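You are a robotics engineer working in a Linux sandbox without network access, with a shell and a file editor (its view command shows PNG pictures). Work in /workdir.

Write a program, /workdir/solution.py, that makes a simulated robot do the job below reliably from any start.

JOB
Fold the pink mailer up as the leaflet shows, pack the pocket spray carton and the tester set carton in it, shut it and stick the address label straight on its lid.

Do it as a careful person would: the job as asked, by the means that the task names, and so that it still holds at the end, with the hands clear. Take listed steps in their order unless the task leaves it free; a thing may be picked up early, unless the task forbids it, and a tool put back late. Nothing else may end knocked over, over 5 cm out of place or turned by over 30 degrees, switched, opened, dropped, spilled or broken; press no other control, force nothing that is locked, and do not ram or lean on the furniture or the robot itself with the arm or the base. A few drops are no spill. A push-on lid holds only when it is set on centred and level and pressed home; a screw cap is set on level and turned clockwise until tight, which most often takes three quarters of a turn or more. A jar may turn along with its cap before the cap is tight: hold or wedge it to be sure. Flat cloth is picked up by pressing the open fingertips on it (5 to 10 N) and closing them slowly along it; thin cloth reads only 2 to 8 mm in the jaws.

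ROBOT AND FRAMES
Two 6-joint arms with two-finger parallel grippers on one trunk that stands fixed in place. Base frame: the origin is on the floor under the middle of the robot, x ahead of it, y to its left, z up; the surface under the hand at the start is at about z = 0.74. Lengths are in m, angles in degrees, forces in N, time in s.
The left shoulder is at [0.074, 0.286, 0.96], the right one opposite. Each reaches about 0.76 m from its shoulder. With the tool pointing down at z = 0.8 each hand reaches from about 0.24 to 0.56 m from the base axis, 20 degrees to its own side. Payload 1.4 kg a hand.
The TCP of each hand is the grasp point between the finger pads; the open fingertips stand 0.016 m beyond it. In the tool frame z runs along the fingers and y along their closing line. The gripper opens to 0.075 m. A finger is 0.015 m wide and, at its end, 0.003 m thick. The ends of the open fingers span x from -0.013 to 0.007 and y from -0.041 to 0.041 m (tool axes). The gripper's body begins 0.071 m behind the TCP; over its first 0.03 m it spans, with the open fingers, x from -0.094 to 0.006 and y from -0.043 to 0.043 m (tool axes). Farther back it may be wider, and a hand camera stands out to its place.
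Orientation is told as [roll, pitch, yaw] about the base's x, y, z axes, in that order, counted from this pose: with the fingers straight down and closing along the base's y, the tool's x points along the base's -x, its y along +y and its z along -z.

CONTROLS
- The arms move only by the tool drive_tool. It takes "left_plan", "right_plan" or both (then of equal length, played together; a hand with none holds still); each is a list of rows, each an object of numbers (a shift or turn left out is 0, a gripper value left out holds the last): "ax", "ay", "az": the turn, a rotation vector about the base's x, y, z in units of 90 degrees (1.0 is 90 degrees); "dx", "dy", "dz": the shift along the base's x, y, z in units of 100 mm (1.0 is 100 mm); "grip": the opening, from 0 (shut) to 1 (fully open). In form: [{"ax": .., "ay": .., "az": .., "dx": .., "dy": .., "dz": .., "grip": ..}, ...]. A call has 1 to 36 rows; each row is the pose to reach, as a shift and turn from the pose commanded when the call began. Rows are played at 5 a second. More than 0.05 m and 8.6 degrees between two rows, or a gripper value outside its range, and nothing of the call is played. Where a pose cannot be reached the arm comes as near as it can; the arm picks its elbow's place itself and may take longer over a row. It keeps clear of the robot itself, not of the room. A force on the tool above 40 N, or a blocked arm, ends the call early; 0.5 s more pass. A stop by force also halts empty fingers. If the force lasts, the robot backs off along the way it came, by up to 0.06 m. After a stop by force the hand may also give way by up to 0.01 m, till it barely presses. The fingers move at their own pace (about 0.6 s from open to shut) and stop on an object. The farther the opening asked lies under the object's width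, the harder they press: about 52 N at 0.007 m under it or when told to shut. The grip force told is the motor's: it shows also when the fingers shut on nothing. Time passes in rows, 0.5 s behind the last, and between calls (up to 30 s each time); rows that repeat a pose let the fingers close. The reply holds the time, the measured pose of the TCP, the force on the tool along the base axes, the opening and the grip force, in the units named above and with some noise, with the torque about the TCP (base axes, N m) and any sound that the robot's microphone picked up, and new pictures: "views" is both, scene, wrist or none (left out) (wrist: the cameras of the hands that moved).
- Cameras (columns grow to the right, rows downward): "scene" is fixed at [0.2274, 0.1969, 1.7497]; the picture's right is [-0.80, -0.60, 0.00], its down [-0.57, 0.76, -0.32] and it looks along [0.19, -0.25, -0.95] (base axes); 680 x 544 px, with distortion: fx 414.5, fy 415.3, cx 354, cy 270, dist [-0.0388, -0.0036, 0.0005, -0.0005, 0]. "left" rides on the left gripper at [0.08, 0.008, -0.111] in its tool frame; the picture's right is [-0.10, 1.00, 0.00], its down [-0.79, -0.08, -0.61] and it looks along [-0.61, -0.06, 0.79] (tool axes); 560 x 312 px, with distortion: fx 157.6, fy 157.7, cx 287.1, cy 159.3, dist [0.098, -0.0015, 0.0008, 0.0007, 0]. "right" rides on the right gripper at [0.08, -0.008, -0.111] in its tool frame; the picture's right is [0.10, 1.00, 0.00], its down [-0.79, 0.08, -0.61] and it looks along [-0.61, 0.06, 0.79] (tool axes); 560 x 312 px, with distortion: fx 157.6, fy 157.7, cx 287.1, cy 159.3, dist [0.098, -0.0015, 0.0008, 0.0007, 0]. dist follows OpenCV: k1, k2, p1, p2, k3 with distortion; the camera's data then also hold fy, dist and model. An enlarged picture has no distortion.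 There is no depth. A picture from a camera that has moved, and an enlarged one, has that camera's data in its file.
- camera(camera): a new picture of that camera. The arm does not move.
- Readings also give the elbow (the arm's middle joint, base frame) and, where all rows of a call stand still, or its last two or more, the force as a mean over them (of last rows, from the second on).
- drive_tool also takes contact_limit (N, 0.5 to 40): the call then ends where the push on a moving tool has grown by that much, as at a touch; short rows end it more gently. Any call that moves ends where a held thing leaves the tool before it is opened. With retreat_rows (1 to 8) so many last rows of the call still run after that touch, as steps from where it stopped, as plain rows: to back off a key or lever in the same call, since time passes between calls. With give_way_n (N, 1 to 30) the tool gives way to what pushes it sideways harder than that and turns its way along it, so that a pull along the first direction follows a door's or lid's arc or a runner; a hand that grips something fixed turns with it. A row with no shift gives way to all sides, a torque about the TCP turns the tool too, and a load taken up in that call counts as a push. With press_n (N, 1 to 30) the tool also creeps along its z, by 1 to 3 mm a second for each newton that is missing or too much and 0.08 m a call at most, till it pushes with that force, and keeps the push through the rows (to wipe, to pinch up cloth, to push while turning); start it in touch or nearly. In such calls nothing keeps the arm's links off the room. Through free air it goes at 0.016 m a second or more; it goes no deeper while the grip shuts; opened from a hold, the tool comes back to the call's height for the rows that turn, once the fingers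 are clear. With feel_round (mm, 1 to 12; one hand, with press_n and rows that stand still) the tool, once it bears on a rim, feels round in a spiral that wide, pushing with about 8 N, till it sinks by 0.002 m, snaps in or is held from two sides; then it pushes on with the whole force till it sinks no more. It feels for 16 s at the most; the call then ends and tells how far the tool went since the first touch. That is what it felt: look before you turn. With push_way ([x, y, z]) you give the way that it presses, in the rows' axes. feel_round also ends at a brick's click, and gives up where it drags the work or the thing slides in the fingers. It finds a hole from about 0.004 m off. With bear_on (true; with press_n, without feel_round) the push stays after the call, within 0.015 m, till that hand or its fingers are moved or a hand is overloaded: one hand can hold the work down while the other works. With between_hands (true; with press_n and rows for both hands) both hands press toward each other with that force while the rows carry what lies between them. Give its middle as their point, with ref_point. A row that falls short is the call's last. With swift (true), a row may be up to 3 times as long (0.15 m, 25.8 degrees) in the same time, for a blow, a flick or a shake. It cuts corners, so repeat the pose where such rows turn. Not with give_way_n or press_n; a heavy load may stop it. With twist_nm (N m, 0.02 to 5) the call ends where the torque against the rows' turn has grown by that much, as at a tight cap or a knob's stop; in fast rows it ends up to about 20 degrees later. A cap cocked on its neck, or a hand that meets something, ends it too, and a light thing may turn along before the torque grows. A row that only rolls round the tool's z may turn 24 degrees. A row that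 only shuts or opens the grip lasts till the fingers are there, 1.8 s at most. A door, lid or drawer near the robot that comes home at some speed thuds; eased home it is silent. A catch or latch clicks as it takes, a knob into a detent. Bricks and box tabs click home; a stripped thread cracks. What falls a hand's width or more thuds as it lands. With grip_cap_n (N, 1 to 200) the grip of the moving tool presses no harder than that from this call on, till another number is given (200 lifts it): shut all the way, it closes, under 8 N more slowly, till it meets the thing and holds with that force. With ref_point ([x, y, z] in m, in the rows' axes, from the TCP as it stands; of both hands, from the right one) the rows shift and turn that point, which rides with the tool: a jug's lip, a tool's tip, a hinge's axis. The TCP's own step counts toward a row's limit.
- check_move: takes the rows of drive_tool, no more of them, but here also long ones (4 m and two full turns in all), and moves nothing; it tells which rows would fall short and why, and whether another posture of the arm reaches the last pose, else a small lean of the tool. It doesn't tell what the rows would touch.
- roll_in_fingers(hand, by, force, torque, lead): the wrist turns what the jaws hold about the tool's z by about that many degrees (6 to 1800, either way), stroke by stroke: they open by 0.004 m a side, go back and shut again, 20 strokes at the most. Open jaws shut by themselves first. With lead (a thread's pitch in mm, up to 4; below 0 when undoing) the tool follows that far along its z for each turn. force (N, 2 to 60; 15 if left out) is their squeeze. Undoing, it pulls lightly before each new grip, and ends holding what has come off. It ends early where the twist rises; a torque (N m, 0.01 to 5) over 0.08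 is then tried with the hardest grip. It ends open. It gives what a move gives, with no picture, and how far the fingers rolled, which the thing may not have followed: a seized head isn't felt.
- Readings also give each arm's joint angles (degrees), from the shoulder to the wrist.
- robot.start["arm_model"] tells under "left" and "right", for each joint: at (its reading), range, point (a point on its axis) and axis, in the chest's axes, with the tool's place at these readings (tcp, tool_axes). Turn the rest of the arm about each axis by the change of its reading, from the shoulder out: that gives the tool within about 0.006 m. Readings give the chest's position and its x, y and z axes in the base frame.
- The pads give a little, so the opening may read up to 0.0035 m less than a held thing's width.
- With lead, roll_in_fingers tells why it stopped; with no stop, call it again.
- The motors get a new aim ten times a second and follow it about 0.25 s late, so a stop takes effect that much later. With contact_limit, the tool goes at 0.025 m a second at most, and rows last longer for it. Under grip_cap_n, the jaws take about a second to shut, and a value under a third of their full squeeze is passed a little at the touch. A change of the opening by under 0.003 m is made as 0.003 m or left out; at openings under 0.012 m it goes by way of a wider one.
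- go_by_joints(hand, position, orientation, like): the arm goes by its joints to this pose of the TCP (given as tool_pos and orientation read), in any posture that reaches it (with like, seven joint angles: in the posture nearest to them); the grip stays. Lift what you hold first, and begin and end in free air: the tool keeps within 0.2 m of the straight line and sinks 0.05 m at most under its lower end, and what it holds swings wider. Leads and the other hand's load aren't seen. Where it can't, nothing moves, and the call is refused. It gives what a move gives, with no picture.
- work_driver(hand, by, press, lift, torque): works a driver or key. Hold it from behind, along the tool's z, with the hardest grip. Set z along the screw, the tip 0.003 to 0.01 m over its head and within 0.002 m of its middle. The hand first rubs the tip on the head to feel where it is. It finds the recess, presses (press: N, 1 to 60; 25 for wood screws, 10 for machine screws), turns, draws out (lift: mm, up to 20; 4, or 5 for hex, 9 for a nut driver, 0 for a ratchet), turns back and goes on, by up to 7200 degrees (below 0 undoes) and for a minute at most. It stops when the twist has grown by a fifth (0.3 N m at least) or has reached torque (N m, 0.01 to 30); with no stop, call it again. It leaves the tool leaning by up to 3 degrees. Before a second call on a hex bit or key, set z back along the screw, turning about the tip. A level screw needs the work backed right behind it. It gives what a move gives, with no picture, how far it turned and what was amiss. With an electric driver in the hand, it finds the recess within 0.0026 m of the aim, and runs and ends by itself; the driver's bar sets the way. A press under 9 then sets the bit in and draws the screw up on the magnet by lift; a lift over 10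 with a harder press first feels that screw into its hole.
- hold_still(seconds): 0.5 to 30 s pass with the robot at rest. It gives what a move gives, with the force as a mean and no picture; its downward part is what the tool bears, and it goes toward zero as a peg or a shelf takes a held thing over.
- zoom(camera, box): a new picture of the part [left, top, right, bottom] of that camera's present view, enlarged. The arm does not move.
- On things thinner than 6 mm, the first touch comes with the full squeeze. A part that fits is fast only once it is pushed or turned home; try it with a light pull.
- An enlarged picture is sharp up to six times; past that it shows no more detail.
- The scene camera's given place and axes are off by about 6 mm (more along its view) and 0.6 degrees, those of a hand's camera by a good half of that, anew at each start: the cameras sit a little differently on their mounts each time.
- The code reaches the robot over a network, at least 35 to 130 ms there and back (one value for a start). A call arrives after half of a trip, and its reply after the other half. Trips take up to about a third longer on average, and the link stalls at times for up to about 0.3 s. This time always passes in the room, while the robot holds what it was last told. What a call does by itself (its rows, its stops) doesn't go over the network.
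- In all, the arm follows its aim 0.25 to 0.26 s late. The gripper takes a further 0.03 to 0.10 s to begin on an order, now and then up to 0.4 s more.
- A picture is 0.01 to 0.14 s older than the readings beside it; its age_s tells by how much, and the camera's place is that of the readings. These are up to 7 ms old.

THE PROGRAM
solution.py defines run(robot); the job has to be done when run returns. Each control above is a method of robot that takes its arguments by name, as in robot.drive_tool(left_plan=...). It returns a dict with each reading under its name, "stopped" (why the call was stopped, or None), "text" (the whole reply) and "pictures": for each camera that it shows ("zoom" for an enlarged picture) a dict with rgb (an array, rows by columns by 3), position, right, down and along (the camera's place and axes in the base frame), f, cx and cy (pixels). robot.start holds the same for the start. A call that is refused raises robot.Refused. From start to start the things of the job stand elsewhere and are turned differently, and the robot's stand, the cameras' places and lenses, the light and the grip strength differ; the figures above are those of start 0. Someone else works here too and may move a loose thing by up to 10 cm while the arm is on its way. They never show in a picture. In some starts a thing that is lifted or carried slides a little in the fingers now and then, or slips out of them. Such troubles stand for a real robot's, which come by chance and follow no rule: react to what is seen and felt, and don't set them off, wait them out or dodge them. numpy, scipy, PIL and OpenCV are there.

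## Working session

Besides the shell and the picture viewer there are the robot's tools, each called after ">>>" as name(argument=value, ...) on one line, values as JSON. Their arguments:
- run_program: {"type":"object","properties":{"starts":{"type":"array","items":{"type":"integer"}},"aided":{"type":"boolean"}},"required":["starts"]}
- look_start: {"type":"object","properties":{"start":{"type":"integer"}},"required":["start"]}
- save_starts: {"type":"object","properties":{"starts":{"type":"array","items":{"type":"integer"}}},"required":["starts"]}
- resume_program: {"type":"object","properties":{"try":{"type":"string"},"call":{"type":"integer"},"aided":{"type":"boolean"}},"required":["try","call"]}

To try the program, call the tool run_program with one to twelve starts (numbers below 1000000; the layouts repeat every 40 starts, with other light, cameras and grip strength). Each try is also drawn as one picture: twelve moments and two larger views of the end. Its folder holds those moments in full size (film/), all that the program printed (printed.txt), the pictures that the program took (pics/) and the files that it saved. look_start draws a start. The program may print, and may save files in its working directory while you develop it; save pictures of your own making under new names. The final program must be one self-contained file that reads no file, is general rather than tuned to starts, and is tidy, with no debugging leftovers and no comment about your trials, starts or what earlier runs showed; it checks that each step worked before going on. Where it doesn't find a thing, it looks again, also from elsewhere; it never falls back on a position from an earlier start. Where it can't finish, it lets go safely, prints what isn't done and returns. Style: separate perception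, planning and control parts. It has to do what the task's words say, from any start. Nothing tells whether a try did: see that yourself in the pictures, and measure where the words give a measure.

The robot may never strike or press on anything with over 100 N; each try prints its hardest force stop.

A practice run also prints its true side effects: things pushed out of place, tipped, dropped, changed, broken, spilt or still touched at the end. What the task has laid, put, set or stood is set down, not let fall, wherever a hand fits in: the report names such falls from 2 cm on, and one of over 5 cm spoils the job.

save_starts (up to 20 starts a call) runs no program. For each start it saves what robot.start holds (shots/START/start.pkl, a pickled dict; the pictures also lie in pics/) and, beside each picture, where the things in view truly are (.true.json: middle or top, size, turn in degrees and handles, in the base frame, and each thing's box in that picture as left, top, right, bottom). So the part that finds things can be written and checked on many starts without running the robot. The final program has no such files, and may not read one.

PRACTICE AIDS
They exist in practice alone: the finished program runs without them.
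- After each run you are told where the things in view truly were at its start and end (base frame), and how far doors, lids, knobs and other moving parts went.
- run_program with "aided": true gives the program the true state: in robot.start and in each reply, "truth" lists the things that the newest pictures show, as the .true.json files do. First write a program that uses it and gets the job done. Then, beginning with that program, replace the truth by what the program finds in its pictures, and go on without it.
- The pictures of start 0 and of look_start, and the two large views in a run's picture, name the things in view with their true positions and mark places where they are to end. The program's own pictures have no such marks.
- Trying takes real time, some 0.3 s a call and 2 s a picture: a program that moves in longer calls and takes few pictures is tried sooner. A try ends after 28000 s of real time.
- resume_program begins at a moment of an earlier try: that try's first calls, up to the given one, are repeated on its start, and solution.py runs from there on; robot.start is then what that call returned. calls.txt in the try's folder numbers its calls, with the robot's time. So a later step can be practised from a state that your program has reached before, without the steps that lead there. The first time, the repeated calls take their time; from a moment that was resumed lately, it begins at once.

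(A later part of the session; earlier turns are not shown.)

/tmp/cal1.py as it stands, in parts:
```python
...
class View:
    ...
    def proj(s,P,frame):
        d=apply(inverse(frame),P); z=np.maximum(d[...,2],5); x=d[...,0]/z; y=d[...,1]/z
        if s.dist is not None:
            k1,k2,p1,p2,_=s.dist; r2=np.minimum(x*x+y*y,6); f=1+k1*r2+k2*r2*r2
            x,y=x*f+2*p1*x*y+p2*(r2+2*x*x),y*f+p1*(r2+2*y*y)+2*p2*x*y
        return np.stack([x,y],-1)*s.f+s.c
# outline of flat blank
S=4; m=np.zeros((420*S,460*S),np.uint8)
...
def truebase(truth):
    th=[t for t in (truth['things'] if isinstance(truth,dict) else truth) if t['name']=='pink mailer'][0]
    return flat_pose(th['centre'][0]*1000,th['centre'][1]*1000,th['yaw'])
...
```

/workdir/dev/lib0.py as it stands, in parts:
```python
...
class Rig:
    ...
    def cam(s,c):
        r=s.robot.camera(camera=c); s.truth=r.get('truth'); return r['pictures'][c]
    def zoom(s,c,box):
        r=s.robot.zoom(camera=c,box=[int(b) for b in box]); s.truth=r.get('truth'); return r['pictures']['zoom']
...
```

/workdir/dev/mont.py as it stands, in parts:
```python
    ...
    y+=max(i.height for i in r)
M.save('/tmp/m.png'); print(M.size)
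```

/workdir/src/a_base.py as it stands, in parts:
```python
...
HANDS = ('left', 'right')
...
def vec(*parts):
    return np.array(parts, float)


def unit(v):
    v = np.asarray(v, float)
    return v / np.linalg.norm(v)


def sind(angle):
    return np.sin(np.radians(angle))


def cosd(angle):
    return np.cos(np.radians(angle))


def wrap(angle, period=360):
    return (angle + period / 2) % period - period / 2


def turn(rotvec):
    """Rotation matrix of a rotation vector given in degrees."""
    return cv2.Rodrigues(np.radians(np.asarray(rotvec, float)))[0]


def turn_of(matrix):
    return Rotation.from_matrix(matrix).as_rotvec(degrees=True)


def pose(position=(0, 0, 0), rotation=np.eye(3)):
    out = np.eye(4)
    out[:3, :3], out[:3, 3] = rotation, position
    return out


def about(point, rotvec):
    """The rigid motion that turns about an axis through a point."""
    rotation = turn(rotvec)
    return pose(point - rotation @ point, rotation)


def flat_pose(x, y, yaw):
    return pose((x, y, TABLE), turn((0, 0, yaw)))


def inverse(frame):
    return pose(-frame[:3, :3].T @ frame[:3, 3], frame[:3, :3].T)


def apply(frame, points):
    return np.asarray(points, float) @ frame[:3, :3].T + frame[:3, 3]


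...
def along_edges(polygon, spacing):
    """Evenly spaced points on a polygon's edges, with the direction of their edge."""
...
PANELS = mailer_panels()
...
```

```bash
cd /workdir && python3 /tmp/cal1.py 021_start7 | cut -c1-40 | awk 'NR%3==2' && cat > /tmp/cal2.py <<'EOF'
import pickle,sys
exec(open('/workdir/src/a_base.py').read())
np.set_printoptions(precision=1,suppress=True,linewidth=200)
def chain(m,q):
    T=np.eye(4); ax=[];pt=[]
    for j in (0,1,3,4,5,6):
        p=np.array(m['point'][j])*1000+[0,0,960]; a=unit(m['axis'][j])
        ax.append(T[:3,:3]@a); pt.append(apply(T,p)); T=T@about(p,a*(q[j]-m['at'][j]))
    return np.array(ax),np.array(pt),apply(T,np.array(m['tcp'])*1000+[0,0,960])
for run in sys.argv[1:]:
  out,am=pickle.load(open(f'/tmp/{run}.pkl','rb'))
  for h in HANDS:
    rows=[];rhs=[];info=[]
    for name,d,c0,c1,A in out:
        if name!=h: continue
        q,p,R=d; p=p*1000; D=c1@inverse(c0); x=np.r_[apply(D,p)-p,turn_of(D[:3,:3])]
        ax,pt,tcp=chain(am[h],q); k=np.pi/180
        J=np.array([np.r_[np.cross(a,p-o)*k,a] for a,o in zip(ax,pt)]).T
        cpos=c0[:3,3]
        Mt=np.array([np.r_[R[:,i],0,0,0] for i in range(3)]+[np.r_[np.cross(R[:,i],p-cpos)*k,R[:,i]] for i in range(3)]).T
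        # gravity torques
        com=[(pt[1]+pt[2])/2,(pt[2]+pt[3])/2,pt[3],pt[4],pt[5]+R[:,2]*70]; ms=[1.5,1.0,0.4,0.4,0.8]
        tau=np.array([sum(ms[i]*ax[j]@np.cross(com[i]-pt[j],[0,0,-9.81e-3]) for i in range(max(0,j-1),5)) for j in range(6)])
        G=(J*tau)[:,1:5]
        B=np.eye(6)[:,[0,1,5]]
        rows.append(np.hstack([J,Mt,G,B])); rhs.append(x); info.append(tau)
    for label,g in (('offs',1e-3),('flex',1)):
        prior=np.r_[[3]*6,[3]*3,[.4]*3,[g]*4,.5,.5,.3]
        W=np.tile([1,1,1,4,4,4],len(rows)); Jf=np.vstack(rows)*W[:,None]; y=np.concatenate(rhs)*W
        s=np.linalg.solve(Jf.T@Jf+np.diag(prior**-2.),Jf.T@y); res=((y-Jf@s)/W).reshape(-1,6)
        print(run,h,label,'q',s[:6],'mount',s[6:12],'flex',(s[12:16]*10),'rms',res.std(0),'max',abs(res).max(0))
EOF
python3 /tmp/cal2.py 021_start8 021_start48 021_start7
```

```text
l [ 3.9  7.6 -6.3  0.1  2.5  0.7] n 249 
l [ 1.9  8.6 -6.7  0.   2.5  0.6] n 164 
l [  4.2   8.6 -11.5   0.9   2.8  -0.8] 
l [ 2.2  5.  -8.2 -0.2  2.7  0.3] n 182 
l [ 3.9  6.5 -8.1 -0.1  2.5  0.4] n 225 
r [-1.5  0.3 -1.1 -1.  -1.3  1.6] n 194 
r [-4.9  1.7 -2.1 -1.5 -1.7  1.4] n 159 
r [-2.6  4.5  0.1 -0.9 -0.3  1.5] n 159 
r [-2.5  1.4 -0.8 -1.  -1.1  1.7] n 258 
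r [-2.8  1.9 -1.3 -1.1 -1.1  1.6] n 242 
021_start8 left offs q [-0.8  2.1 -2.   3.1  0.5  1. ] mount [ 1.7  1.6 -6.4  0.5  0.4 -0.1] flex [-0. -0.  0. -0.] rms [1.3 2.3 1.2 0.1 0.3 0.2] max [2.7 4.3 2.4 0.3 0.6 0.4]
021_start8 left flex q [-0.9  3.4 -0.4  3.3  0.4  0.8] mount [ 2.5  1.5 -5.3  0.4  0.4 -0.1] flex [-0.9 -4.5  9.7 -5.4] rms [0.9 2.3 0.8 0.2 0.2 0.2] max [1.8 4.7 1.5 0.3 0.6 0.4]
021_start8 right offs q [ 0.6  0.5  0.1 -0.7  2.3  1.6] mount [ 3.2 -1.1 -3.1 -0.2  0.3  0.1] flex [-0.  0.  0. -0.] rms [0.8 1.5 0.8 0.2 0.2 0.3] max [1.5 3.3 1.8 0.5 0.5 0.5]
021_start8 right flex q [ 0.5  0.8 -0.4 -0.6  2.3  1.5] mount [ 3.4 -1.  -1.9 -0.2  0.3  0. ] flex [-0.3  0.7  4.2  0.8] rms [0.8 1.4 0.6 0.2 0.1 0.3] max [1.6 3.6 1.4 0.3 0.2 0.5]
021_start48 left offs q [-0.8  2.1 -2.   3.   0.3  0.8] mount [ 0.8  3.9 -4.7  0.2 -0.  -0.2] flex [-0. -0.  0. -0.] rms [1.7 2.5 1.9 0.2 0.4 0.2] max [4.9 5.9 5.7 0.6 0.9 0.4]
021_start48 left flex q [-0.9  3.5  2.4  3.3  0.3  0.4] mount [ 2.   3.9 -4.3  0.2 -0.1 -0.2] flex [ -0.8 -10.5  11.2  -5.9] rms [1.3 2.4 1.3 0.3 0.3 0.2] max [3.4 5.6 3.1 0.6 0.7 0.4]
021_start48 right offs q [ 0.7  0.5  0.  -0.5  2.3  1.4] mount [ 0.8  3.6 -2.4  0.   0.2 -0.1] flex [-0.  0.  0. -0.] rms [0.8 1.2 0.7 0.2 0.2 0.2] max [1.8 2.9 1.7 0.6 0.5 0.4]
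021_start48 right flex q [ 0.6  0.6 -0.4 -0.3  2.3  1.4] mount [ 0.9  3.7 -1.1  0.   0.2 -0.1] flex [-0.1  0.5  4.2  1.2] rms [0.7 1.2 0.6 0.2 0.1 0.2] max [1.3 3.2 1.3 0.3 0.3 0.4]
021_start7 left offs q [-1.1  1.5 -0.6  1.2 -1.   0.1] mount [-3.4  1.2 -0.5  0.3  0.4 -0.1] flex [-0.  0.  0. -0.] rms [1.1 1.7 0.9 0.2 0.2 0.2] max [2.6 3.4 1.9 0.4 0.5 0.6]
021_start7 left flex q [-1.1  2.9 -1.4  1.4 -1.  -0. ] mount [-3.1  1.   0.3  0.2  0.4 -0.1] flex [-1.2  0.6  5.1 -4.6] rms [0.7 1.8 0.7 0.1 0.1 0.2] max [1.7 4.  1.3 0.3 0.2 0.6]
021_start7 right offs q [ 0.8  0.   0.4 -0.8  1.3 -1.4] mount [ 2.6  0.7 -1.6  0.2  0.  -0.1] flex [-0.  0.  0.  0.] rms [0.6 1.3 0.6 0.2 0.2 0.2] max [1.1 3.4 1.1 0.4 0.3 0.4]
021_start7 right flex q [ 0.8 -0.2 -0.1 -0.7  1.3 -1.5] mount [ 2.6  0.8 -0.4  0.2  0.  -0.1] flex [0.1 0.9 3.2 3.3] rms [0.6 1.3 0.5 0.1 0.1 0.2] max [1.1 3.6 1.1 0.4 0.3 0.4]
```

```bash
cd /workdir && rm -f /tmp/m.png && cat > /tmp/lay.py <<'EOF'
import json
exec(open('/tmp/cal1.py').read().split('# outline')[0])
ims=[]
for s in range(20):
    st=pickle.load(open(f'shots/{s}/start.pkl','rb')); v=View(st['pictures']['scene'])
    k=4.; X,Y=np.meshgrid(np.arange(900,80,-k),np.arange(600,-640,-k),indexing='ij')
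    uv=v.proj(np.stack([X,Y,X*0+740],-1),v.frame).astype(np.float32); im=cv2.remap(v.rgb,uv[...,0],uv[...,1],cv2.INTER_LINEAR)
    T={}
    for c in('scene','left','right'):
        for t in json.load(open(f'shots/{s}/pics/000_{c}.true.json'))['things']: T[t['name']]=t
    px=lambda P:np.stack([(600-P[...,1])/k,(900-P[...,0])/k],-1).round().astype(np.int32)
    for n,t in T.items():
        if 'size' not in t or 'centre' not in t: continue
        F=flat_pose(t['centre'][0]*1000,t['centre'][1]*1000,t['yaw'])
        if n=='pink mailer':
            for p in PANELS.values(): cv2.polylines(im,[px(apply(F,p.outline))],True,(255,0,0),1)
        elif n=='address label':
            cv2.polylines(im,[px(apply(F,[(a*59,43+b*60,0) for a,b in((1,1),(1,-1),(-1,-1),(-1,1))]))],True,(0,255,255),1)
        elif 'carton' in n:
            cv2.polylines(im,[px(apply(F,[(a*t['size'][0]*500,b*t['size'][1]*500,0) for a,b in((1,1),(1,-1),(-1,-1),(-1,1))]))],True,(255,255,0),1)
    cv2.drawMarker(im,tuple(int(a) for a in px(vec(420,0,0))),(255,255,255),0,12)
    cv2.putText(im,str(s),(3,14),0,.5,(255,0,0),2); ims.append(im)
cv2.imwrite('/tmp/m.png',np.vstack([np.hstack(ims[i:i+5]) for i in range(0,20,5)])[...,::-1])
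EOF
python3 /tmp/lay.py
```

```text
(no output)
```

View /tmp/m.png

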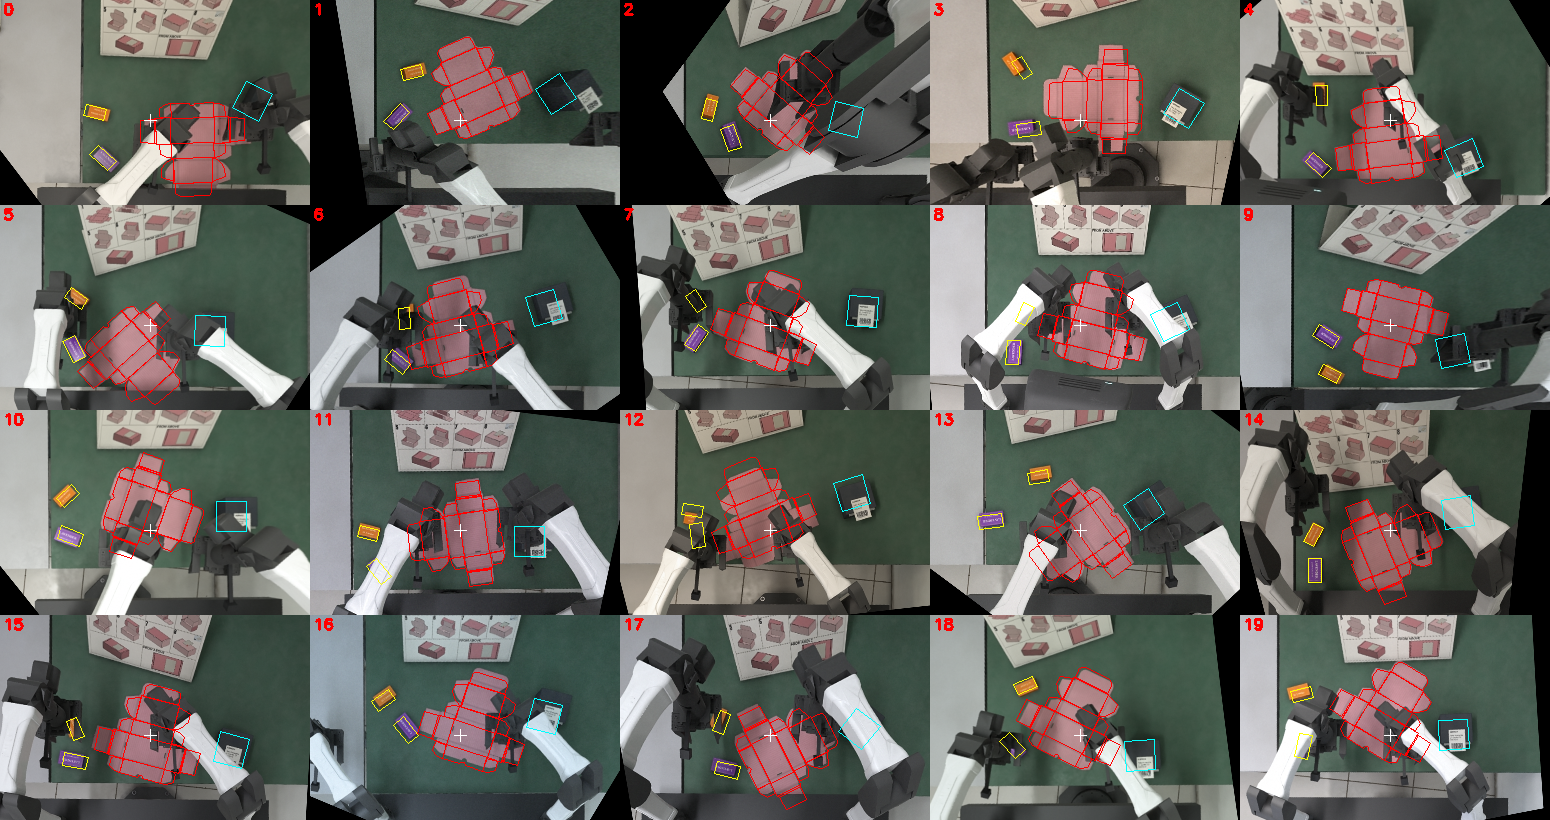

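```bash
cd /workdir && cat > src/b_arm.py <<'EOF'


# ============================================================== the robot's shape

FULL_GAP = 75.0
TIP = vec(1, 0, 16)
WRIST = vec(-44, 0, -166)
SHOULDER = vec(60, 300, 960)
UPPER_ARM, FOREARM, WRIST_LINK, ELBOW_BEND = 264.0, 252.2, 74.0, 13.76
JOINT_RANGE = np.array([[-148, 173], [-88, 118], [2, 175], [-88, 88], [2, 178], [-118, 118]])
UP = vec(0, 0, 1)


def tool_pose(hand, joints):
    """Forward kinematics."""
    s = SIDE[hand]
    swing, lift, elbow, pitch, side, roll = joints
    out = vec(cosd(swing), -s * sind(swing), 0)
    fore, bend = lift + elbow - ELBOW_BEND, lift + elbow + pitch
    link = out * sind(bend) + UP * cosd(bend)
    wrist = (SHOULDER * (1, s, 1) + link * WRIST_LINK
             + out * (20 + UPPER_ARM * sind(lift) + FOREARM * sind(fore))
             + UP * (UPPER_ARM * cosd(lift) + FOREARM * cosd(fore)))
    z = link * sind(side) + s * cosd(side) * np.cross(UP, out)
    x = out * cosd(bend) - UP * sind(bend)
    x = x * cosd(roll) - s * sind(roll) * np.cross(z, x)
    rotation = np.stack([x, np.cross(z, x), z], 1)
    return pose(wrist - rotation @ WRIST, rotation)


def joints_for(hand, tool):
    """Inverse kinematics; out of reach, it gives the stretched arm."""
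    s = SIDE[hand]
    wrist = apply(tool, WRIST) - SHOULDER * (1, s, 1)
    out = unit(wrist * (1, 1, 0))
    z = tool[:3, 2]
    bend = np.degrees(np.arctan2(z @ out, z[2])) % 360
    far = wrist @ out - 20 - WRIST_LINK * sind(bend)
    high = wrist[2] - WRIST_LINK * cosd(bend)
    spread = (far ** 2 + high ** 2 - UPPER_ARM ** 2 - FOREARM ** 2) / (2 * UPPER_ARM * FOREARM)
    knee = np.arccos(np.clip(spread, -1, 1))
    lift = np.degrees(np.arctan2(far, high)
                      - np.arctan2(FOREARM * np.sin(knee), UPPER_ARM + FOREARM * np.cos(knee)))
    elbow = np.degrees(knee) + ELBOW_BEND
    x = out * cosd(bend) - UP * sind(bend)
    return vec(-s * np.degrees(np.arctan2(out[1], out[0])), lift, elbow, bend - lift - elbow,
               np.degrees(np.arccos(np.clip(s * z @ np.cross(UP, out), -1, 1))),
               -s * np.degrees(np.arctan2(tool[:3, 0] @ np.cross(z, x), tool[:3, 0] @ x)))


def joint_room(hand, tool):
    """Degrees left before the first joint meets its end, or the arm is stretched."""
    joints = joints_for(hand, tool)
    return min((joints - JOINT_RANGE[:, 0]).min(), (JOINT_RANGE[:, 1] - joints).min(),
               joints[2] - ELBOW_BEND - 8)


def pointing(way, camera):
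    """Tool axes with the fingers along `way` and the hand's camera on the side of `camera`."""
    z = unit(way)
    x = unit(np.asarray(camera, float) - z * (z @ camera))
    return np.stack([x, np.cross(z, x), z], 1)


def tip_at(point, rotation, across=0.0):
    """The tool pose with the fingertips at a point, or the spot `across` from their middle."""
    return pose(point - rotation @ (TIP + (0, across, 0)), rotation)
EOF
cat > src/d_ctrl.py <<'EOF'


# ============================================================== control

ROWS_PER_SECOND = 5
ROWS_PER_CALL = 36


class Arm:
    """One arm: what its motors read, what it was told, and how far both are from the truth."""

    def __init__(self, hand):
        self.hand = hand
        self.offsets = np.zeros(6)
        self.mount = np.zeros(6)
        self.reading = self.command = self.joints = None
        self.gap = self.gap_asked = FULL_GAP
        self.force = np.zeros(3)

    def update(self, reply):
        hand = self.hand
        angles = Rotation.from_euler('xyz', reply[hand + '_orientation'], degrees=True)
        self.reading = pose(vec(*reply[hand + '_tool_pos']) * 1000, angles.as_matrix() @ DOWN)
        self.joints = np.delete(reply[hand + '_joint angles'], 2)
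        self.gap = reply[hand + '_finger_gap'] * 1000
        self.force = vec(*reply[hand + '_contact_force'])

    def shifted(self, tool, offsets):
        joints = joints_for(self.hand, tool)
        return tool_pose(self.hand, joints + offsets) @ inverse(tool_pose(self.hand, joints)) @ tool

    @property
    def tool(self):
        return self.shifted(self.reading, self.offsets)

    @property
    def aim(self):
        return self.shifted(self.command, self.offsets)

    @property
    def tip(self):
        return apply(self.tool, TIP)

    @property
    def lag(self):
        """How far the fingertips are held back from where they were sent."""
        return apply(self.aim, TIP) - self.tip

    def rows(self, stops, speed, turn_speed):
        """(command, gap) for each row of the way through the stops."""
        here, gap, rows = self.aim, self.gap_asked, []
        for stop in stops:
            there, new_gap = stop if isinstance(stop, tuple) else (stop, gap)
            there = here if there is None else there
            start, shift = apply(here, TIP), apply(there, TIP) - apply(here, TIP)
            swing = turn_of(there[:3, :3] @ here[:3, :3].T)
            seconds = max(np.linalg.norm(shift) / speed, np.linalg.norm(swing) / turn_speed)
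            count = max(1, int(np.ceil(seconds * ROWS_PER_SECOND - 0.01)))
            for part in np.arange(1, count + 1) / count:
                tool = tip_at(start + shift * part, turn(swing * part) @ here[:3, :3])
                rows.append((self.shifted(tool, -self.offsets), gap + (new_gap - gap) * part))
            here, gap = there, new_gap
        return rows

    def plan(self, rows):
        keys = ('dx', 'dy', 'dz', 'ax', 'ay', 'az', 'grip')
        return [dict(zip(keys, map(float, (
            *(tool[:3, 3] - self.command[:3, 3]) / 100,
            *turn_of(tool[:3, :3] @ self.command[:3, :3].T) / 90,
            np.clip(gap / FULL_GAP, 0, 1))))) for tool, gap in rows]


class Rig:
    """Both arms and the cameras, in true millimetres."""

    def __init__(self, robot):
        self.robot = robot
        self.arms = {hand: Arm(hand) for hand in HANDS}
        self.scene_error = np.eye(4)
        self.heard = ''
        self.take(robot.start)
        for arm in self.arms.values():
            arm.command = arm.reading
            arm.gap_asked = min(arm.gap, FULL_GAP)

    def __getitem__(self, hand):
        return self.arms[hand]

    def take(self, reply):
        for hand, arm in self.arms.items():
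            if hand + '_tool_pos' in reply:
                arm.update(reply)
        self.heard += reply['text']
        return reply

    def move(self, ways, speed=180, turn_speed=38, **options):
        """Play each hand's stops (a pose, or a pose and a gap); False if that was cut short."""
        rows = {hand: self[hand].rows(stops, speed, turn_speed) for hand, stops in ways.items()}
        count = max(map(len, rows.values()))
        for first in range(0, count, ROWS_PER_CALL):
            last = min(count, first + ROWS_PER_CALL)
            part = {hand: [way[min(k, len(way) - 1)] for k in range(first, last)]
                    for hand, way in rows.items()}
            plans = {hand + '_plan': self[hand].plan(part[hand]) for hand in part}
            reply = self.take(self.robot.drive_tool(**plans, **options))
            for hand in part:
                self[hand].command, self[hand].gap_asked = part[hand][-1]
            short = [hand for hand in part if hand + ' hand out of reach' in reply['text']]
            for hand in (HANDS if reply['stopped'] else short):
                self[hand].command = self[hand].reading
            if short or reply['stopped']:
                return False
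        return True

    def wait(self, seconds):
        self.take(self.robot.hold_still(seconds=seconds))

    def view(self, camera, box=None):
        """A new picture, placed where its camera truly is as far as that is known."""
        if box is None:
            picture = self.robot.camera(camera=camera)['pictures'][camera]
        else:
            picture = self.robot.zoom(camera=camera, box=[int(b) for b in box])['pictures']['zoom']
        view = View(picture)
        if camera == 'scene':
            view.frame = self.scene_error @ view.told
        else:
            arm = self[camera]
            view.hand, view.reading, view.gap = camera, arm.reading, arm.gap
            view.frame = camera_place(view, arm.tool, arm.mount)
        return view
EOF
cat > src/c_see.py <<'EOF'


# ============================================================== perception


class View:
    """A picture, the place of its camera and the colour measures that tell things apart."""

    def __init__(self, picture):
        self.rgb = np.asarray(picture['rgb'])
        axes = np.stack([picture['right'], picture['down'], picture['along']], 1)
        self.told = pose(vec(*picture['position']) * 1000, Rotation.from_matrix(axes).as_matrix())
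        self.frame = self.told
        self.focal = vec(picture['f'], picture.get('fy', picture['f']))
        self.centre = vec(picture['cx'], picture['cy'])
        self.distortion = picture.get('dist')
        self.hand = self.reading = self.gap = None
        soft = cv2.GaussianBlur(self.rgb.astype(np.float32), (0, 0), 0.7)
        red, green, blue = np.moveaxis(soft + 5, 2, 0)
        self.light = np.log((red + green + blue) / 3)
        self.flush = red - green
        self.redness, self.blueness = np.log(red / green), np.log(blue / green)

    def project(self, points, frame=None):
        local = apply(inverse(self.frame if frame is None else frame), points)
        x, y = np.moveaxis(local[..., :2] / np.maximum(local[..., 2:], 5), -1, 0)
        if self.distortion is not None:
            k1, k2, p1, p2 = self.distortion[:4]
            r2 = np.minimum(x * x + y * y, 6)
            scale = 1 + k1 * r2 + k2 * r2 * r2
            x, y = (x * scale + 2 * p1 * x * y + p2 * (r2 + 2 * x * x),
                    y * scale + p1 * (r2 + 2 * y * y) + 2 * p2 * x * y)
        return np.stack([x, y], -1) * self.focal + self.centre

    def contains(self, pixels, border=0):
        size = vec(*self.light.shape[::-1]) - 1
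        return ((pixels >= border) & (pixels <= size - border)).all(-1)

    def box_round(self, points, border=6):
        pixels = self.project(points)
        size = vec(*self.light.shape[::-1])
        return [*np.clip(pixels.min(0) - border, 0, size - 20),
                *np.clip(pixels.max(0) + border, 20, size)]


def sample(image, pixels):
    pixels = np.asarray(pixels, np.float32)
    grid = pixels.reshape(-1, 1, 2) if pixels.ndim < 3 else pixels
    values = cv2.remap(image, grid, None, cv2.INTER_LINEAR, borderMode=cv2.BORDER_REPLICATE)
    return values.reshape(pixels.shape[:-1] + image.shape[2:])


def is_pink(redness, blueness):
    return (redness > 0.18) & (blueness > -0.3) & (blueness < 0.1 + 0.6 * redness)


def is_green(redness):
    return redness < -0.15


def nudge(values, centre=vec(0, 0, 0)):
    """A small rigid motion: three shifts, then three turns about a centre."""
    return pose(values[:3]) @ about(centre, values[3:6])


def camera_place(view, tool, mount):
    on_hand = inverse(view.reading) @ view.told
    return tool @ nudge(mount, on_hand[:3, 3]) @ on_hand


def solve(misfit, start, spread, prior=None, scale=np.inf, rounds=3):
    """Robust least squares with a Gaussian prior. Gives the values and their information."""
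    values = np.array(start, float)
    prior = np.zeros(len(values)) if prior is None else prior
    weights = np.asarray(spread, float) ** -2
    for _ in range(rounds):
        errors = misfit(values)
        slopes = np.stack([(misfit(values + step) - errors) / 0.02
                           for step in np.eye(len(values)) * 0.02], 1)
        trusted = slopes.T / (1 + (errors / scale) ** 2)
        information = trusted @ slopes + np.diag(weights)
        values -= np.linalg.solve(information, trusted @ errors + weights * (values - prior))
    return values, information


def blank_outline():
    """Points on the flat blank's rim and their outward normals."""
    mask = np.zeros((1700, 1900), np.uint8)

    def cell(points):
        return np.round((points[:, :2] + (235, 135)) * 4).astype(np.int32)

    for panel in PANELS.values():
        cv2.fillPoly(mask, [cell(panel.outline)], 1)
    points, normals = [], []
    for panel in PANELS.values():
        spots, ways = along_edges(panel.outline, 4)
        for out in (np.cross(ways, UP), np.cross(UP, ways)):
            free = np.all([mask[tuple(cell(spots + out * d).T[::-1])] == 0 for d in (1.5, 4, 7)], 0)
            points.append(spots[free])
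            normals.append(out[free])
    return np.vstack(points), np.vstack(normals)


RIM, RIM_NORMALS = blank_outline()


def image_normals(view, frame, points, ways, outward):
    """Pixels of edge points and the unit normals of their edges in the picture."""
    pixels = view.project(points, frame)
    normals = (view.project(points + ways, frame) - pixels)[:, ::-1] * (1, -1)
    normals /= np.linalg.norm(normals, axis=1, keepdims=True) + 1e-9
    flip = ((view.project(points + outward, frame) - pixels) * normals).sum(1) < 0
    return pixels, np.where(flip[:, None], -normals, normals)


def strongest_step(steps, allowed, offsets):
    """Place and size of the best step along each search line, near ones preferred."""
    score = steps * allowed * (1 - 0.3 * abs(offsets) / offsets[-1])
    line = np.arange(len(steps))
    best = np.clip(score.argmax(1), 1, len(offsets) - 2)
    before, at, after = (steps[line, best + k] for k in (-1, 0, 1))
    fine = np.clip(0.5 * (before - after) / np.minimum(before - 2 * at + after, -1e-6), -1, 1)
    return offsets[best] + fine * (offsets[1] - offsets[0]), score[line, best]


def match_rim(view, frame, base, reach):
    """Where the flat blank's rim really lies in a picture: points, pixels, normals."""
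    points, outward = apply(base, RIM), RIM_NORMALS @ base[:3, :3].T
    facing = ((frame[:3, 3] - points) * outward).sum(1) > 0
    points = points + np.where(facing, -CARD / 2, CARD / 2)[:, None] * UP
    pixels, normals = image_normals(view, frame, points, np.cross(outward, UP), outward)
    seen = view.contains(pixels, 4) & (apply(inverse(frame), points)[:, 2] > 30)
    if not seen.any():
        return points[seen], pixels[seen], normals[seen]
    points, pixels, normals = points[seen], pixels[seen], normals[seen]
    offsets = np.arange(-reach - 3, reach + 3.1, 0.5)
    lines = pixels[:, None] + normals[:, None] * offsets[:, None]
    flush, redness, blueness = (sample(image, lines)
                                for image in (view.flush, view.redness, view.blueness))
    allowed = is_pink(redness, blueness)[:, :-12] & is_green(redness)[:, 12:]
    shift, size = strongest_step(flush[:, 4:-8] - flush[:, 8:-4], allowed, offsets[6:-6])
    found = size > 8
    return points[found], (pixels + normals * shift[:, None])[found], normals[found]


def fit_rim(view, model, spread, reaches):
    """Fit the values of `model`, which gives a camera frame and the blank's pose for them."""
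    values = np.zeros(len(spread))
    for reach in reaches:
        frame, base = model(values)
        points, pixels, normals = match_rim(view, frame, base, reach)
        if len(points) < 40:
            return None
        points = apply(inverse(base), points)

        def misfit(trial):
            frame, base = model(trial)
            return ((view.project(apply(base, points), frame) - pixels) * normals).sum(1)

        values, information = solve(misfit, values, spread, scale=reach / 4)
    return values, information, int((abs(misfit(values)) < 1.2).sum())


def camera_from_blank(view, base, doubt=1.0):
    """The camera's frame in the blank's axes, with its information, or None."""
    centre = base[:3, 3]
    fit = fit_rim(view, lambda values: (nudge(values, centre) @ view.frame, base),
                  vec(12, 12, 12, 4, 4, 4), [max(3, r * doubt) for r in (25, 20, 14, 10, 6, 4, 3, 3)])
    if fit is None or fit[2] < 80:
        return None
    return nudge(fit[0], centre) @ view.frame, fit[1]


def refit_blank(view, base):
    """The flat blank's pose from a picture whose camera is known, and how many points agree."""
    def moved(values):
        return base @ flat_shift(values)

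    fit = fit_rim(view, lambda values: (view.frame, moved(values)), vec(30, 30, 10),
                  (30, 20, 12, 6, 4, 3))
    return (base, 0) if fit is None else (moved(fit[0]), fit[2])


def flat_shift(values):
    return pose((values[0], values[1], 0), turn((0, 0, values[2])))


class TableMap:
    """A picture laid out on a level plane, x down the rows and y along the columns."""

    def __init__(self, view, height=TABLE, cell=3.0, low=(60, -750), high=(950, 650)):
        self.cell, self.low, self.height = cell, vec(*low), height
        self.x, self.y = np.meshgrid(*(np.arange(a, b, cell) for a, b in zip(low, high)),
                                     indexing='ij')
        pixels = view.project(np.stack([self.x, self.y, np.full(self.x.shape, height)], -1))
        self.seen = view.contains(pixels, 1)
        self.light, self.redness, self.blueness = (
            sample(image, pixels) for image in (view.light, view.redness, view.blueness))

    def cells(self, points):
        return np.round((np.asarray(points)[..., :2] - self.low) / self.cell).astype(np.int32)

    def at(self, image, points):
        rows, columns = np.moveaxis(self.cells(points), -1, 0)
        return image[np.clip(rows, 0, image.shape[0] - 1), np.clip(columns, 0, image.shape[1] - 1)]

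    def draw(self, polygons):
        mask = np.zeros(self.x.shape, np.uint8)
        for polygon in polygons:
            cv2.fillPoly(mask, [np.ascontiguousarray(self.cells(polygon)[:, ::-1])], 1)
        return mask > 0


def find_blank(view):
    """Rough pose of the flat blank in an overhead picture, and how well it matches (0 to 1)."""
    chart = TableMap(view, cell=4.0)
    votes = (is_pink(chart.redness, chart.blueness) * 1.0 - is_green(chart.redness)) * chart.seen
    votes = cv2.copyMakeBorder(votes.astype(np.float32), 70, 70, 70, 70, cv2.BORDER_CONSTANT)
    best = (-np.inf, None)
    for yaw in range(0, 360, 4):
        shape = np.zeros((141, 141), np.uint8)
        for panel in PANELS.values():
            corners = (panel.outline @ turn((0, 0, yaw)).T)[:, 1::-1] / chart.cell + 70
            cv2.fillPoly(shape, [np.round(corners).astype(np.int32)], 1)
        halo = cv2.dilate(shape, np.ones((7, 7), np.uint8)) - shape
        scores = cv2.matchTemplate(votes, shape - 0.5 * halo.astype(np.float32), cv2.TM_CCORR)
        score = scores.max() / (shape.sum() + 0.5 * halo.sum())
        if score > best[0]:
            cell = np.unravel_index(scores.argmax(), scores.shape)
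            best = (score, flat_pose(chart.x[cell], chart.y[cell], yaw))
    return best[1], best[0]


FINGER_EDGES = [((6.5, 0, 14), (6.5, 0, -6), (0, -1, 0)),
                ((6.5, 3.4, 14), (6.5, 7.2, -2), (0, 1, 0)),
                ((6.5, 0.7, 16), (6.5, 2.3, 16), (0, 0, 1))]


def fingertip_pixels(view):
    """The outermost pixel of each open finger in a hand camera's enlarged picture."""
    on_hand = inverse(view.reading) @ view.told
    found = []
    for s in (1, -1):
        corner = vec(6.5, s * (view.gap / 2 + 1.5), 16)
        guess, root = view.project([corner, corner + (0, s * 1.5, -15)], on_hand)
        dark = ((view.redness < 0.15) & (view.redness > -0.12) & (view.light < np.log(110)))
        dark = cv2.morphologyEx(dark.astype(np.uint8), cv2.MORPH_OPEN, np.ones((3, 3), np.uint8))
        labels = cv2.connectedComponents(dark)[1]
        rows, columns = np.nonzero(labels)
        near = np.hypot(columns - guess[0], rows - guess[1]) < 70
        if near.sum() < 200:
            continue
        finger = np.bincount(labels[rows[near], columns[near]]).argmax()
        pixels = np.stack([columns, rows], 1)[near & (labels[rows, columns] == finger)]
        way = unit(guess - root)
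        ahead = pixels @ way
        end = pixels[ahead > ahead.max() - 4].mean(0)
        end = end + way * (ahead.max() - end @ way)
        if np.linalg.norm(end - guess) < 45:
            found.append((corner, end))
    return found
EOF
cat > /tmp/t.py <<'EOF'
import pickle,json,time
for f in 'a_base b_arm c_see d_ctrl'.split(): exec(open(f'/workdir/src/{f}.py').read())
np.set_printoptions(precision=1,suppress=True,linewidth=200)
for s in range(20):
    st=pickle.load(open(f'/workdir/shots/{s}/start.pkl','rb')); v=View(st['pictures']['scene'])
    T={t['name']:t for t in json.load(open(f'/workdir/shots/{s}/pics/000_scene.true.json'))['things']}
    t0=time.time(); b,sc=find_blank(v); b2,n=refit_blank(v,b); m=T.get('pink mailer')
    e=[]
    for h in HANDS:
        a=Arm(h);a.update(st); e+=[np.linalg.norm((tool_pose(h,a.joints)-a.reading)[:3,3]),abs(joints_for(h,tool_pose(h,a.joints))-a.joints).max()]
    print(s,round(sc,2),n,(b2[:2,3]-vec(*m['centre'][:2])*1000,round(wrap(turn_of(b2[:3,:3])[2]-m['yaw']),1)) if m else None,round(time.time()-t0,1),np.array(e),v.told[:3,3].round(),round(v.focal[0]),st['chest position'])
for run in('021_start8','021_start48','021_start7'):
    data,am=pickle.load(open(f'/workdir/runs/{run}/cal.pkl','rb'))
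    for d in data:
        if d[0] in('leftz','rightz'):
            v=View(d[1]); v.reading=pose(d[3]*1000,d[4]); v.gap=75
            print(run,d[0],[(e-v.project(c,inverse(v.reading)@v.told)) for c,e in fingertip_pixels(v)],v.focal)
EOF
python3 /tmp/t.py
```

```text
0 0.59 127 (array([ -5.6, -20.5]), np.float64(-0.9)) 0.6 [1.9 0.  1.1 0. ] [ 227.  197. 1750.] 414 [0.0001, -0.0001, 0.96]
1 0.93 351 (array([ 3.1, -3.4]), np.float64(0.4)) 0.6 [3.7 0.  1.3 0. ] [ 409.  967. 1788.] 724 [0.0, -0.0001, 0.96]
2 0.51 184 (array([7.6, 2.3]), np.float64(0.3)) 0.6 [1.8 0.  1.3 0. ] [   3.  552. 1435.] 671 [0.0, 0.0001, 0.9601]
3 0.9 115 (array([16.1, 18.7]), np.float64(0.4)) 0.6 [1.3 0.  0.8 0. ] [ 450. -466. 1780.] 479 [0.0002, -0.0002, 0.9598]
4 0.68 156 (array([1.6, 5.2]), np.float64(-0.1)) 0.6 [1.5 0.  0.9 0. ] [ -62. -299. 2079.] 628 [-0.0003, -0.0001, 0.9601]
5 0.79 195 (array([-2.2, -6.6]), np.float64(-0.1)) 0.6 [2.5 0.  1.3 0. ] [ 205.  152. 1783.] 514 [-0.0003, -0.0001, 0.96]
6 0.65 272 (array([ 10.3, -18.1]), np.float64(-0.7)) 0.7 [1.2 0.  1.2 0. ] [ 230. -106. 1774.] 522 [0.0, -0.0001, 0.9599]
7 0.54 250 (array([-4.3,  2.9]), np.float64(0.9)) 0.6 [2.7 0.  1.2 0. ] [  82.  -85. 1763.] 590 [-0.0001, -0.0002, 0.9599]
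8 0.67 201 (array([ -2.4, -13.1]), np.float64(0.2)) 0.6 [2.4 0.  0.9 0. ] [-109.  -36. 2080.] 724 [-0.0001, -0.0001, 0.96]
9 0.93 359 (array([-2.2, -1.1]), np.float64(-0.5)) 0.5 [4.  0.  1.4 0. ] [ 133. 1290. 1965.] 724 [0.0, -0.0003, 0.9601]
10 0.67 242 (array([-1.8, 10.8]), np.float64(0.3)) 0.6 [1.3 0.  1.1 0. ] [ 284.  300. 1742.] 459 [0.0002, 0.0, 0.96]
11 0.73 254 (array([ 9.4, -3.8]), np.float64(0.7)) 0.6 [1.7 0.  1.8 0. ] [ 208.  126. 1779.] 494 [-0.0001, -0.0, 0.96]
12 0.72 234 (array([-39.5, -10.2]), np.float64(-0.4)) 0.6 [0.8 0.  1.3 0. ] [ 166.  -85. 2123.] 724 [-0.0001, 0.0003, 0.9601]
13 0.67 125 (array([11.8, -9. ]), np.float64(0.2)) 0.5 [1.4 0.  0.7 0. ] [ 241.  201. 1791.] 536 [0.0, 0.0001, 0.96]
14 0.77 229 (array([-0.7, -4.6]), np.float64(-0.1)) 0.4 [0.8 0.  1.6 0. ] [  30.  -17. 1716.] 661 [-0.0, -0.0, 0.96]
15 0.67 231 (array([ 4.8, 10.1]), np.float64(-0.3)) 0.5 [2.1 0.  0.8 0. ] [ 186.  -21. 1827.] 578 [-0.0001, 0.0001, 0.9601]
16 0.69 272 (array([15.6, -5.8]), np.float64(0.4)) 0.6 [3.7 0.  1.1 0. ] [  71.  175. 2114.] 724 [0.0001, -0.0001, 0.96]
17 0.75 232 (array([9.7, 9.4]), np.float64(-0.4)) 0.6 [0.6 0.  1.6 0. ] [  62.  -65. 1698.] 532 [-0.0001, -0.0001, 0.96]
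18 0.7 289 (array([-8., -8.]), np.float64(0.0)) 0.5 [2.3 0.  1.5 0. ] [ 329. -103. 1861.] 497 [0.0001, -0.0001, 0.96]
19 0.62 152 (array([4.2, 6.6]), np.float64(-0.6)) 0.5 [2.7 0.  0.6 0. ] [  64.  -29. 2110.] 724 [0.0002, 0.0001, 0.9601]
021_start8 leftz [array([-6. , 18.5]), array([ 2. , 15.4])] [496.9 496.9]
021_start8 rightz [array([ 4.7, 10.7]), array([ 8.2, 13.3])] [496.9 496.9]
021_start48 leftz [array([-12.1,  17.2]), array([-7.1, 16.6])] [496.9 496.9]
021_start48 rightz [array([-14.5,   8.6]), array([-11.8,   7.2])] [496.9 496.9]
021_start7 leftz [array([5.6, 9.5]), array([-2.7,  9.3])] [496.9 496.9]
021_start7 rightz [array([-6.5, 11.8]), array([0.7, 9.9])] [496.9 496.9]
```

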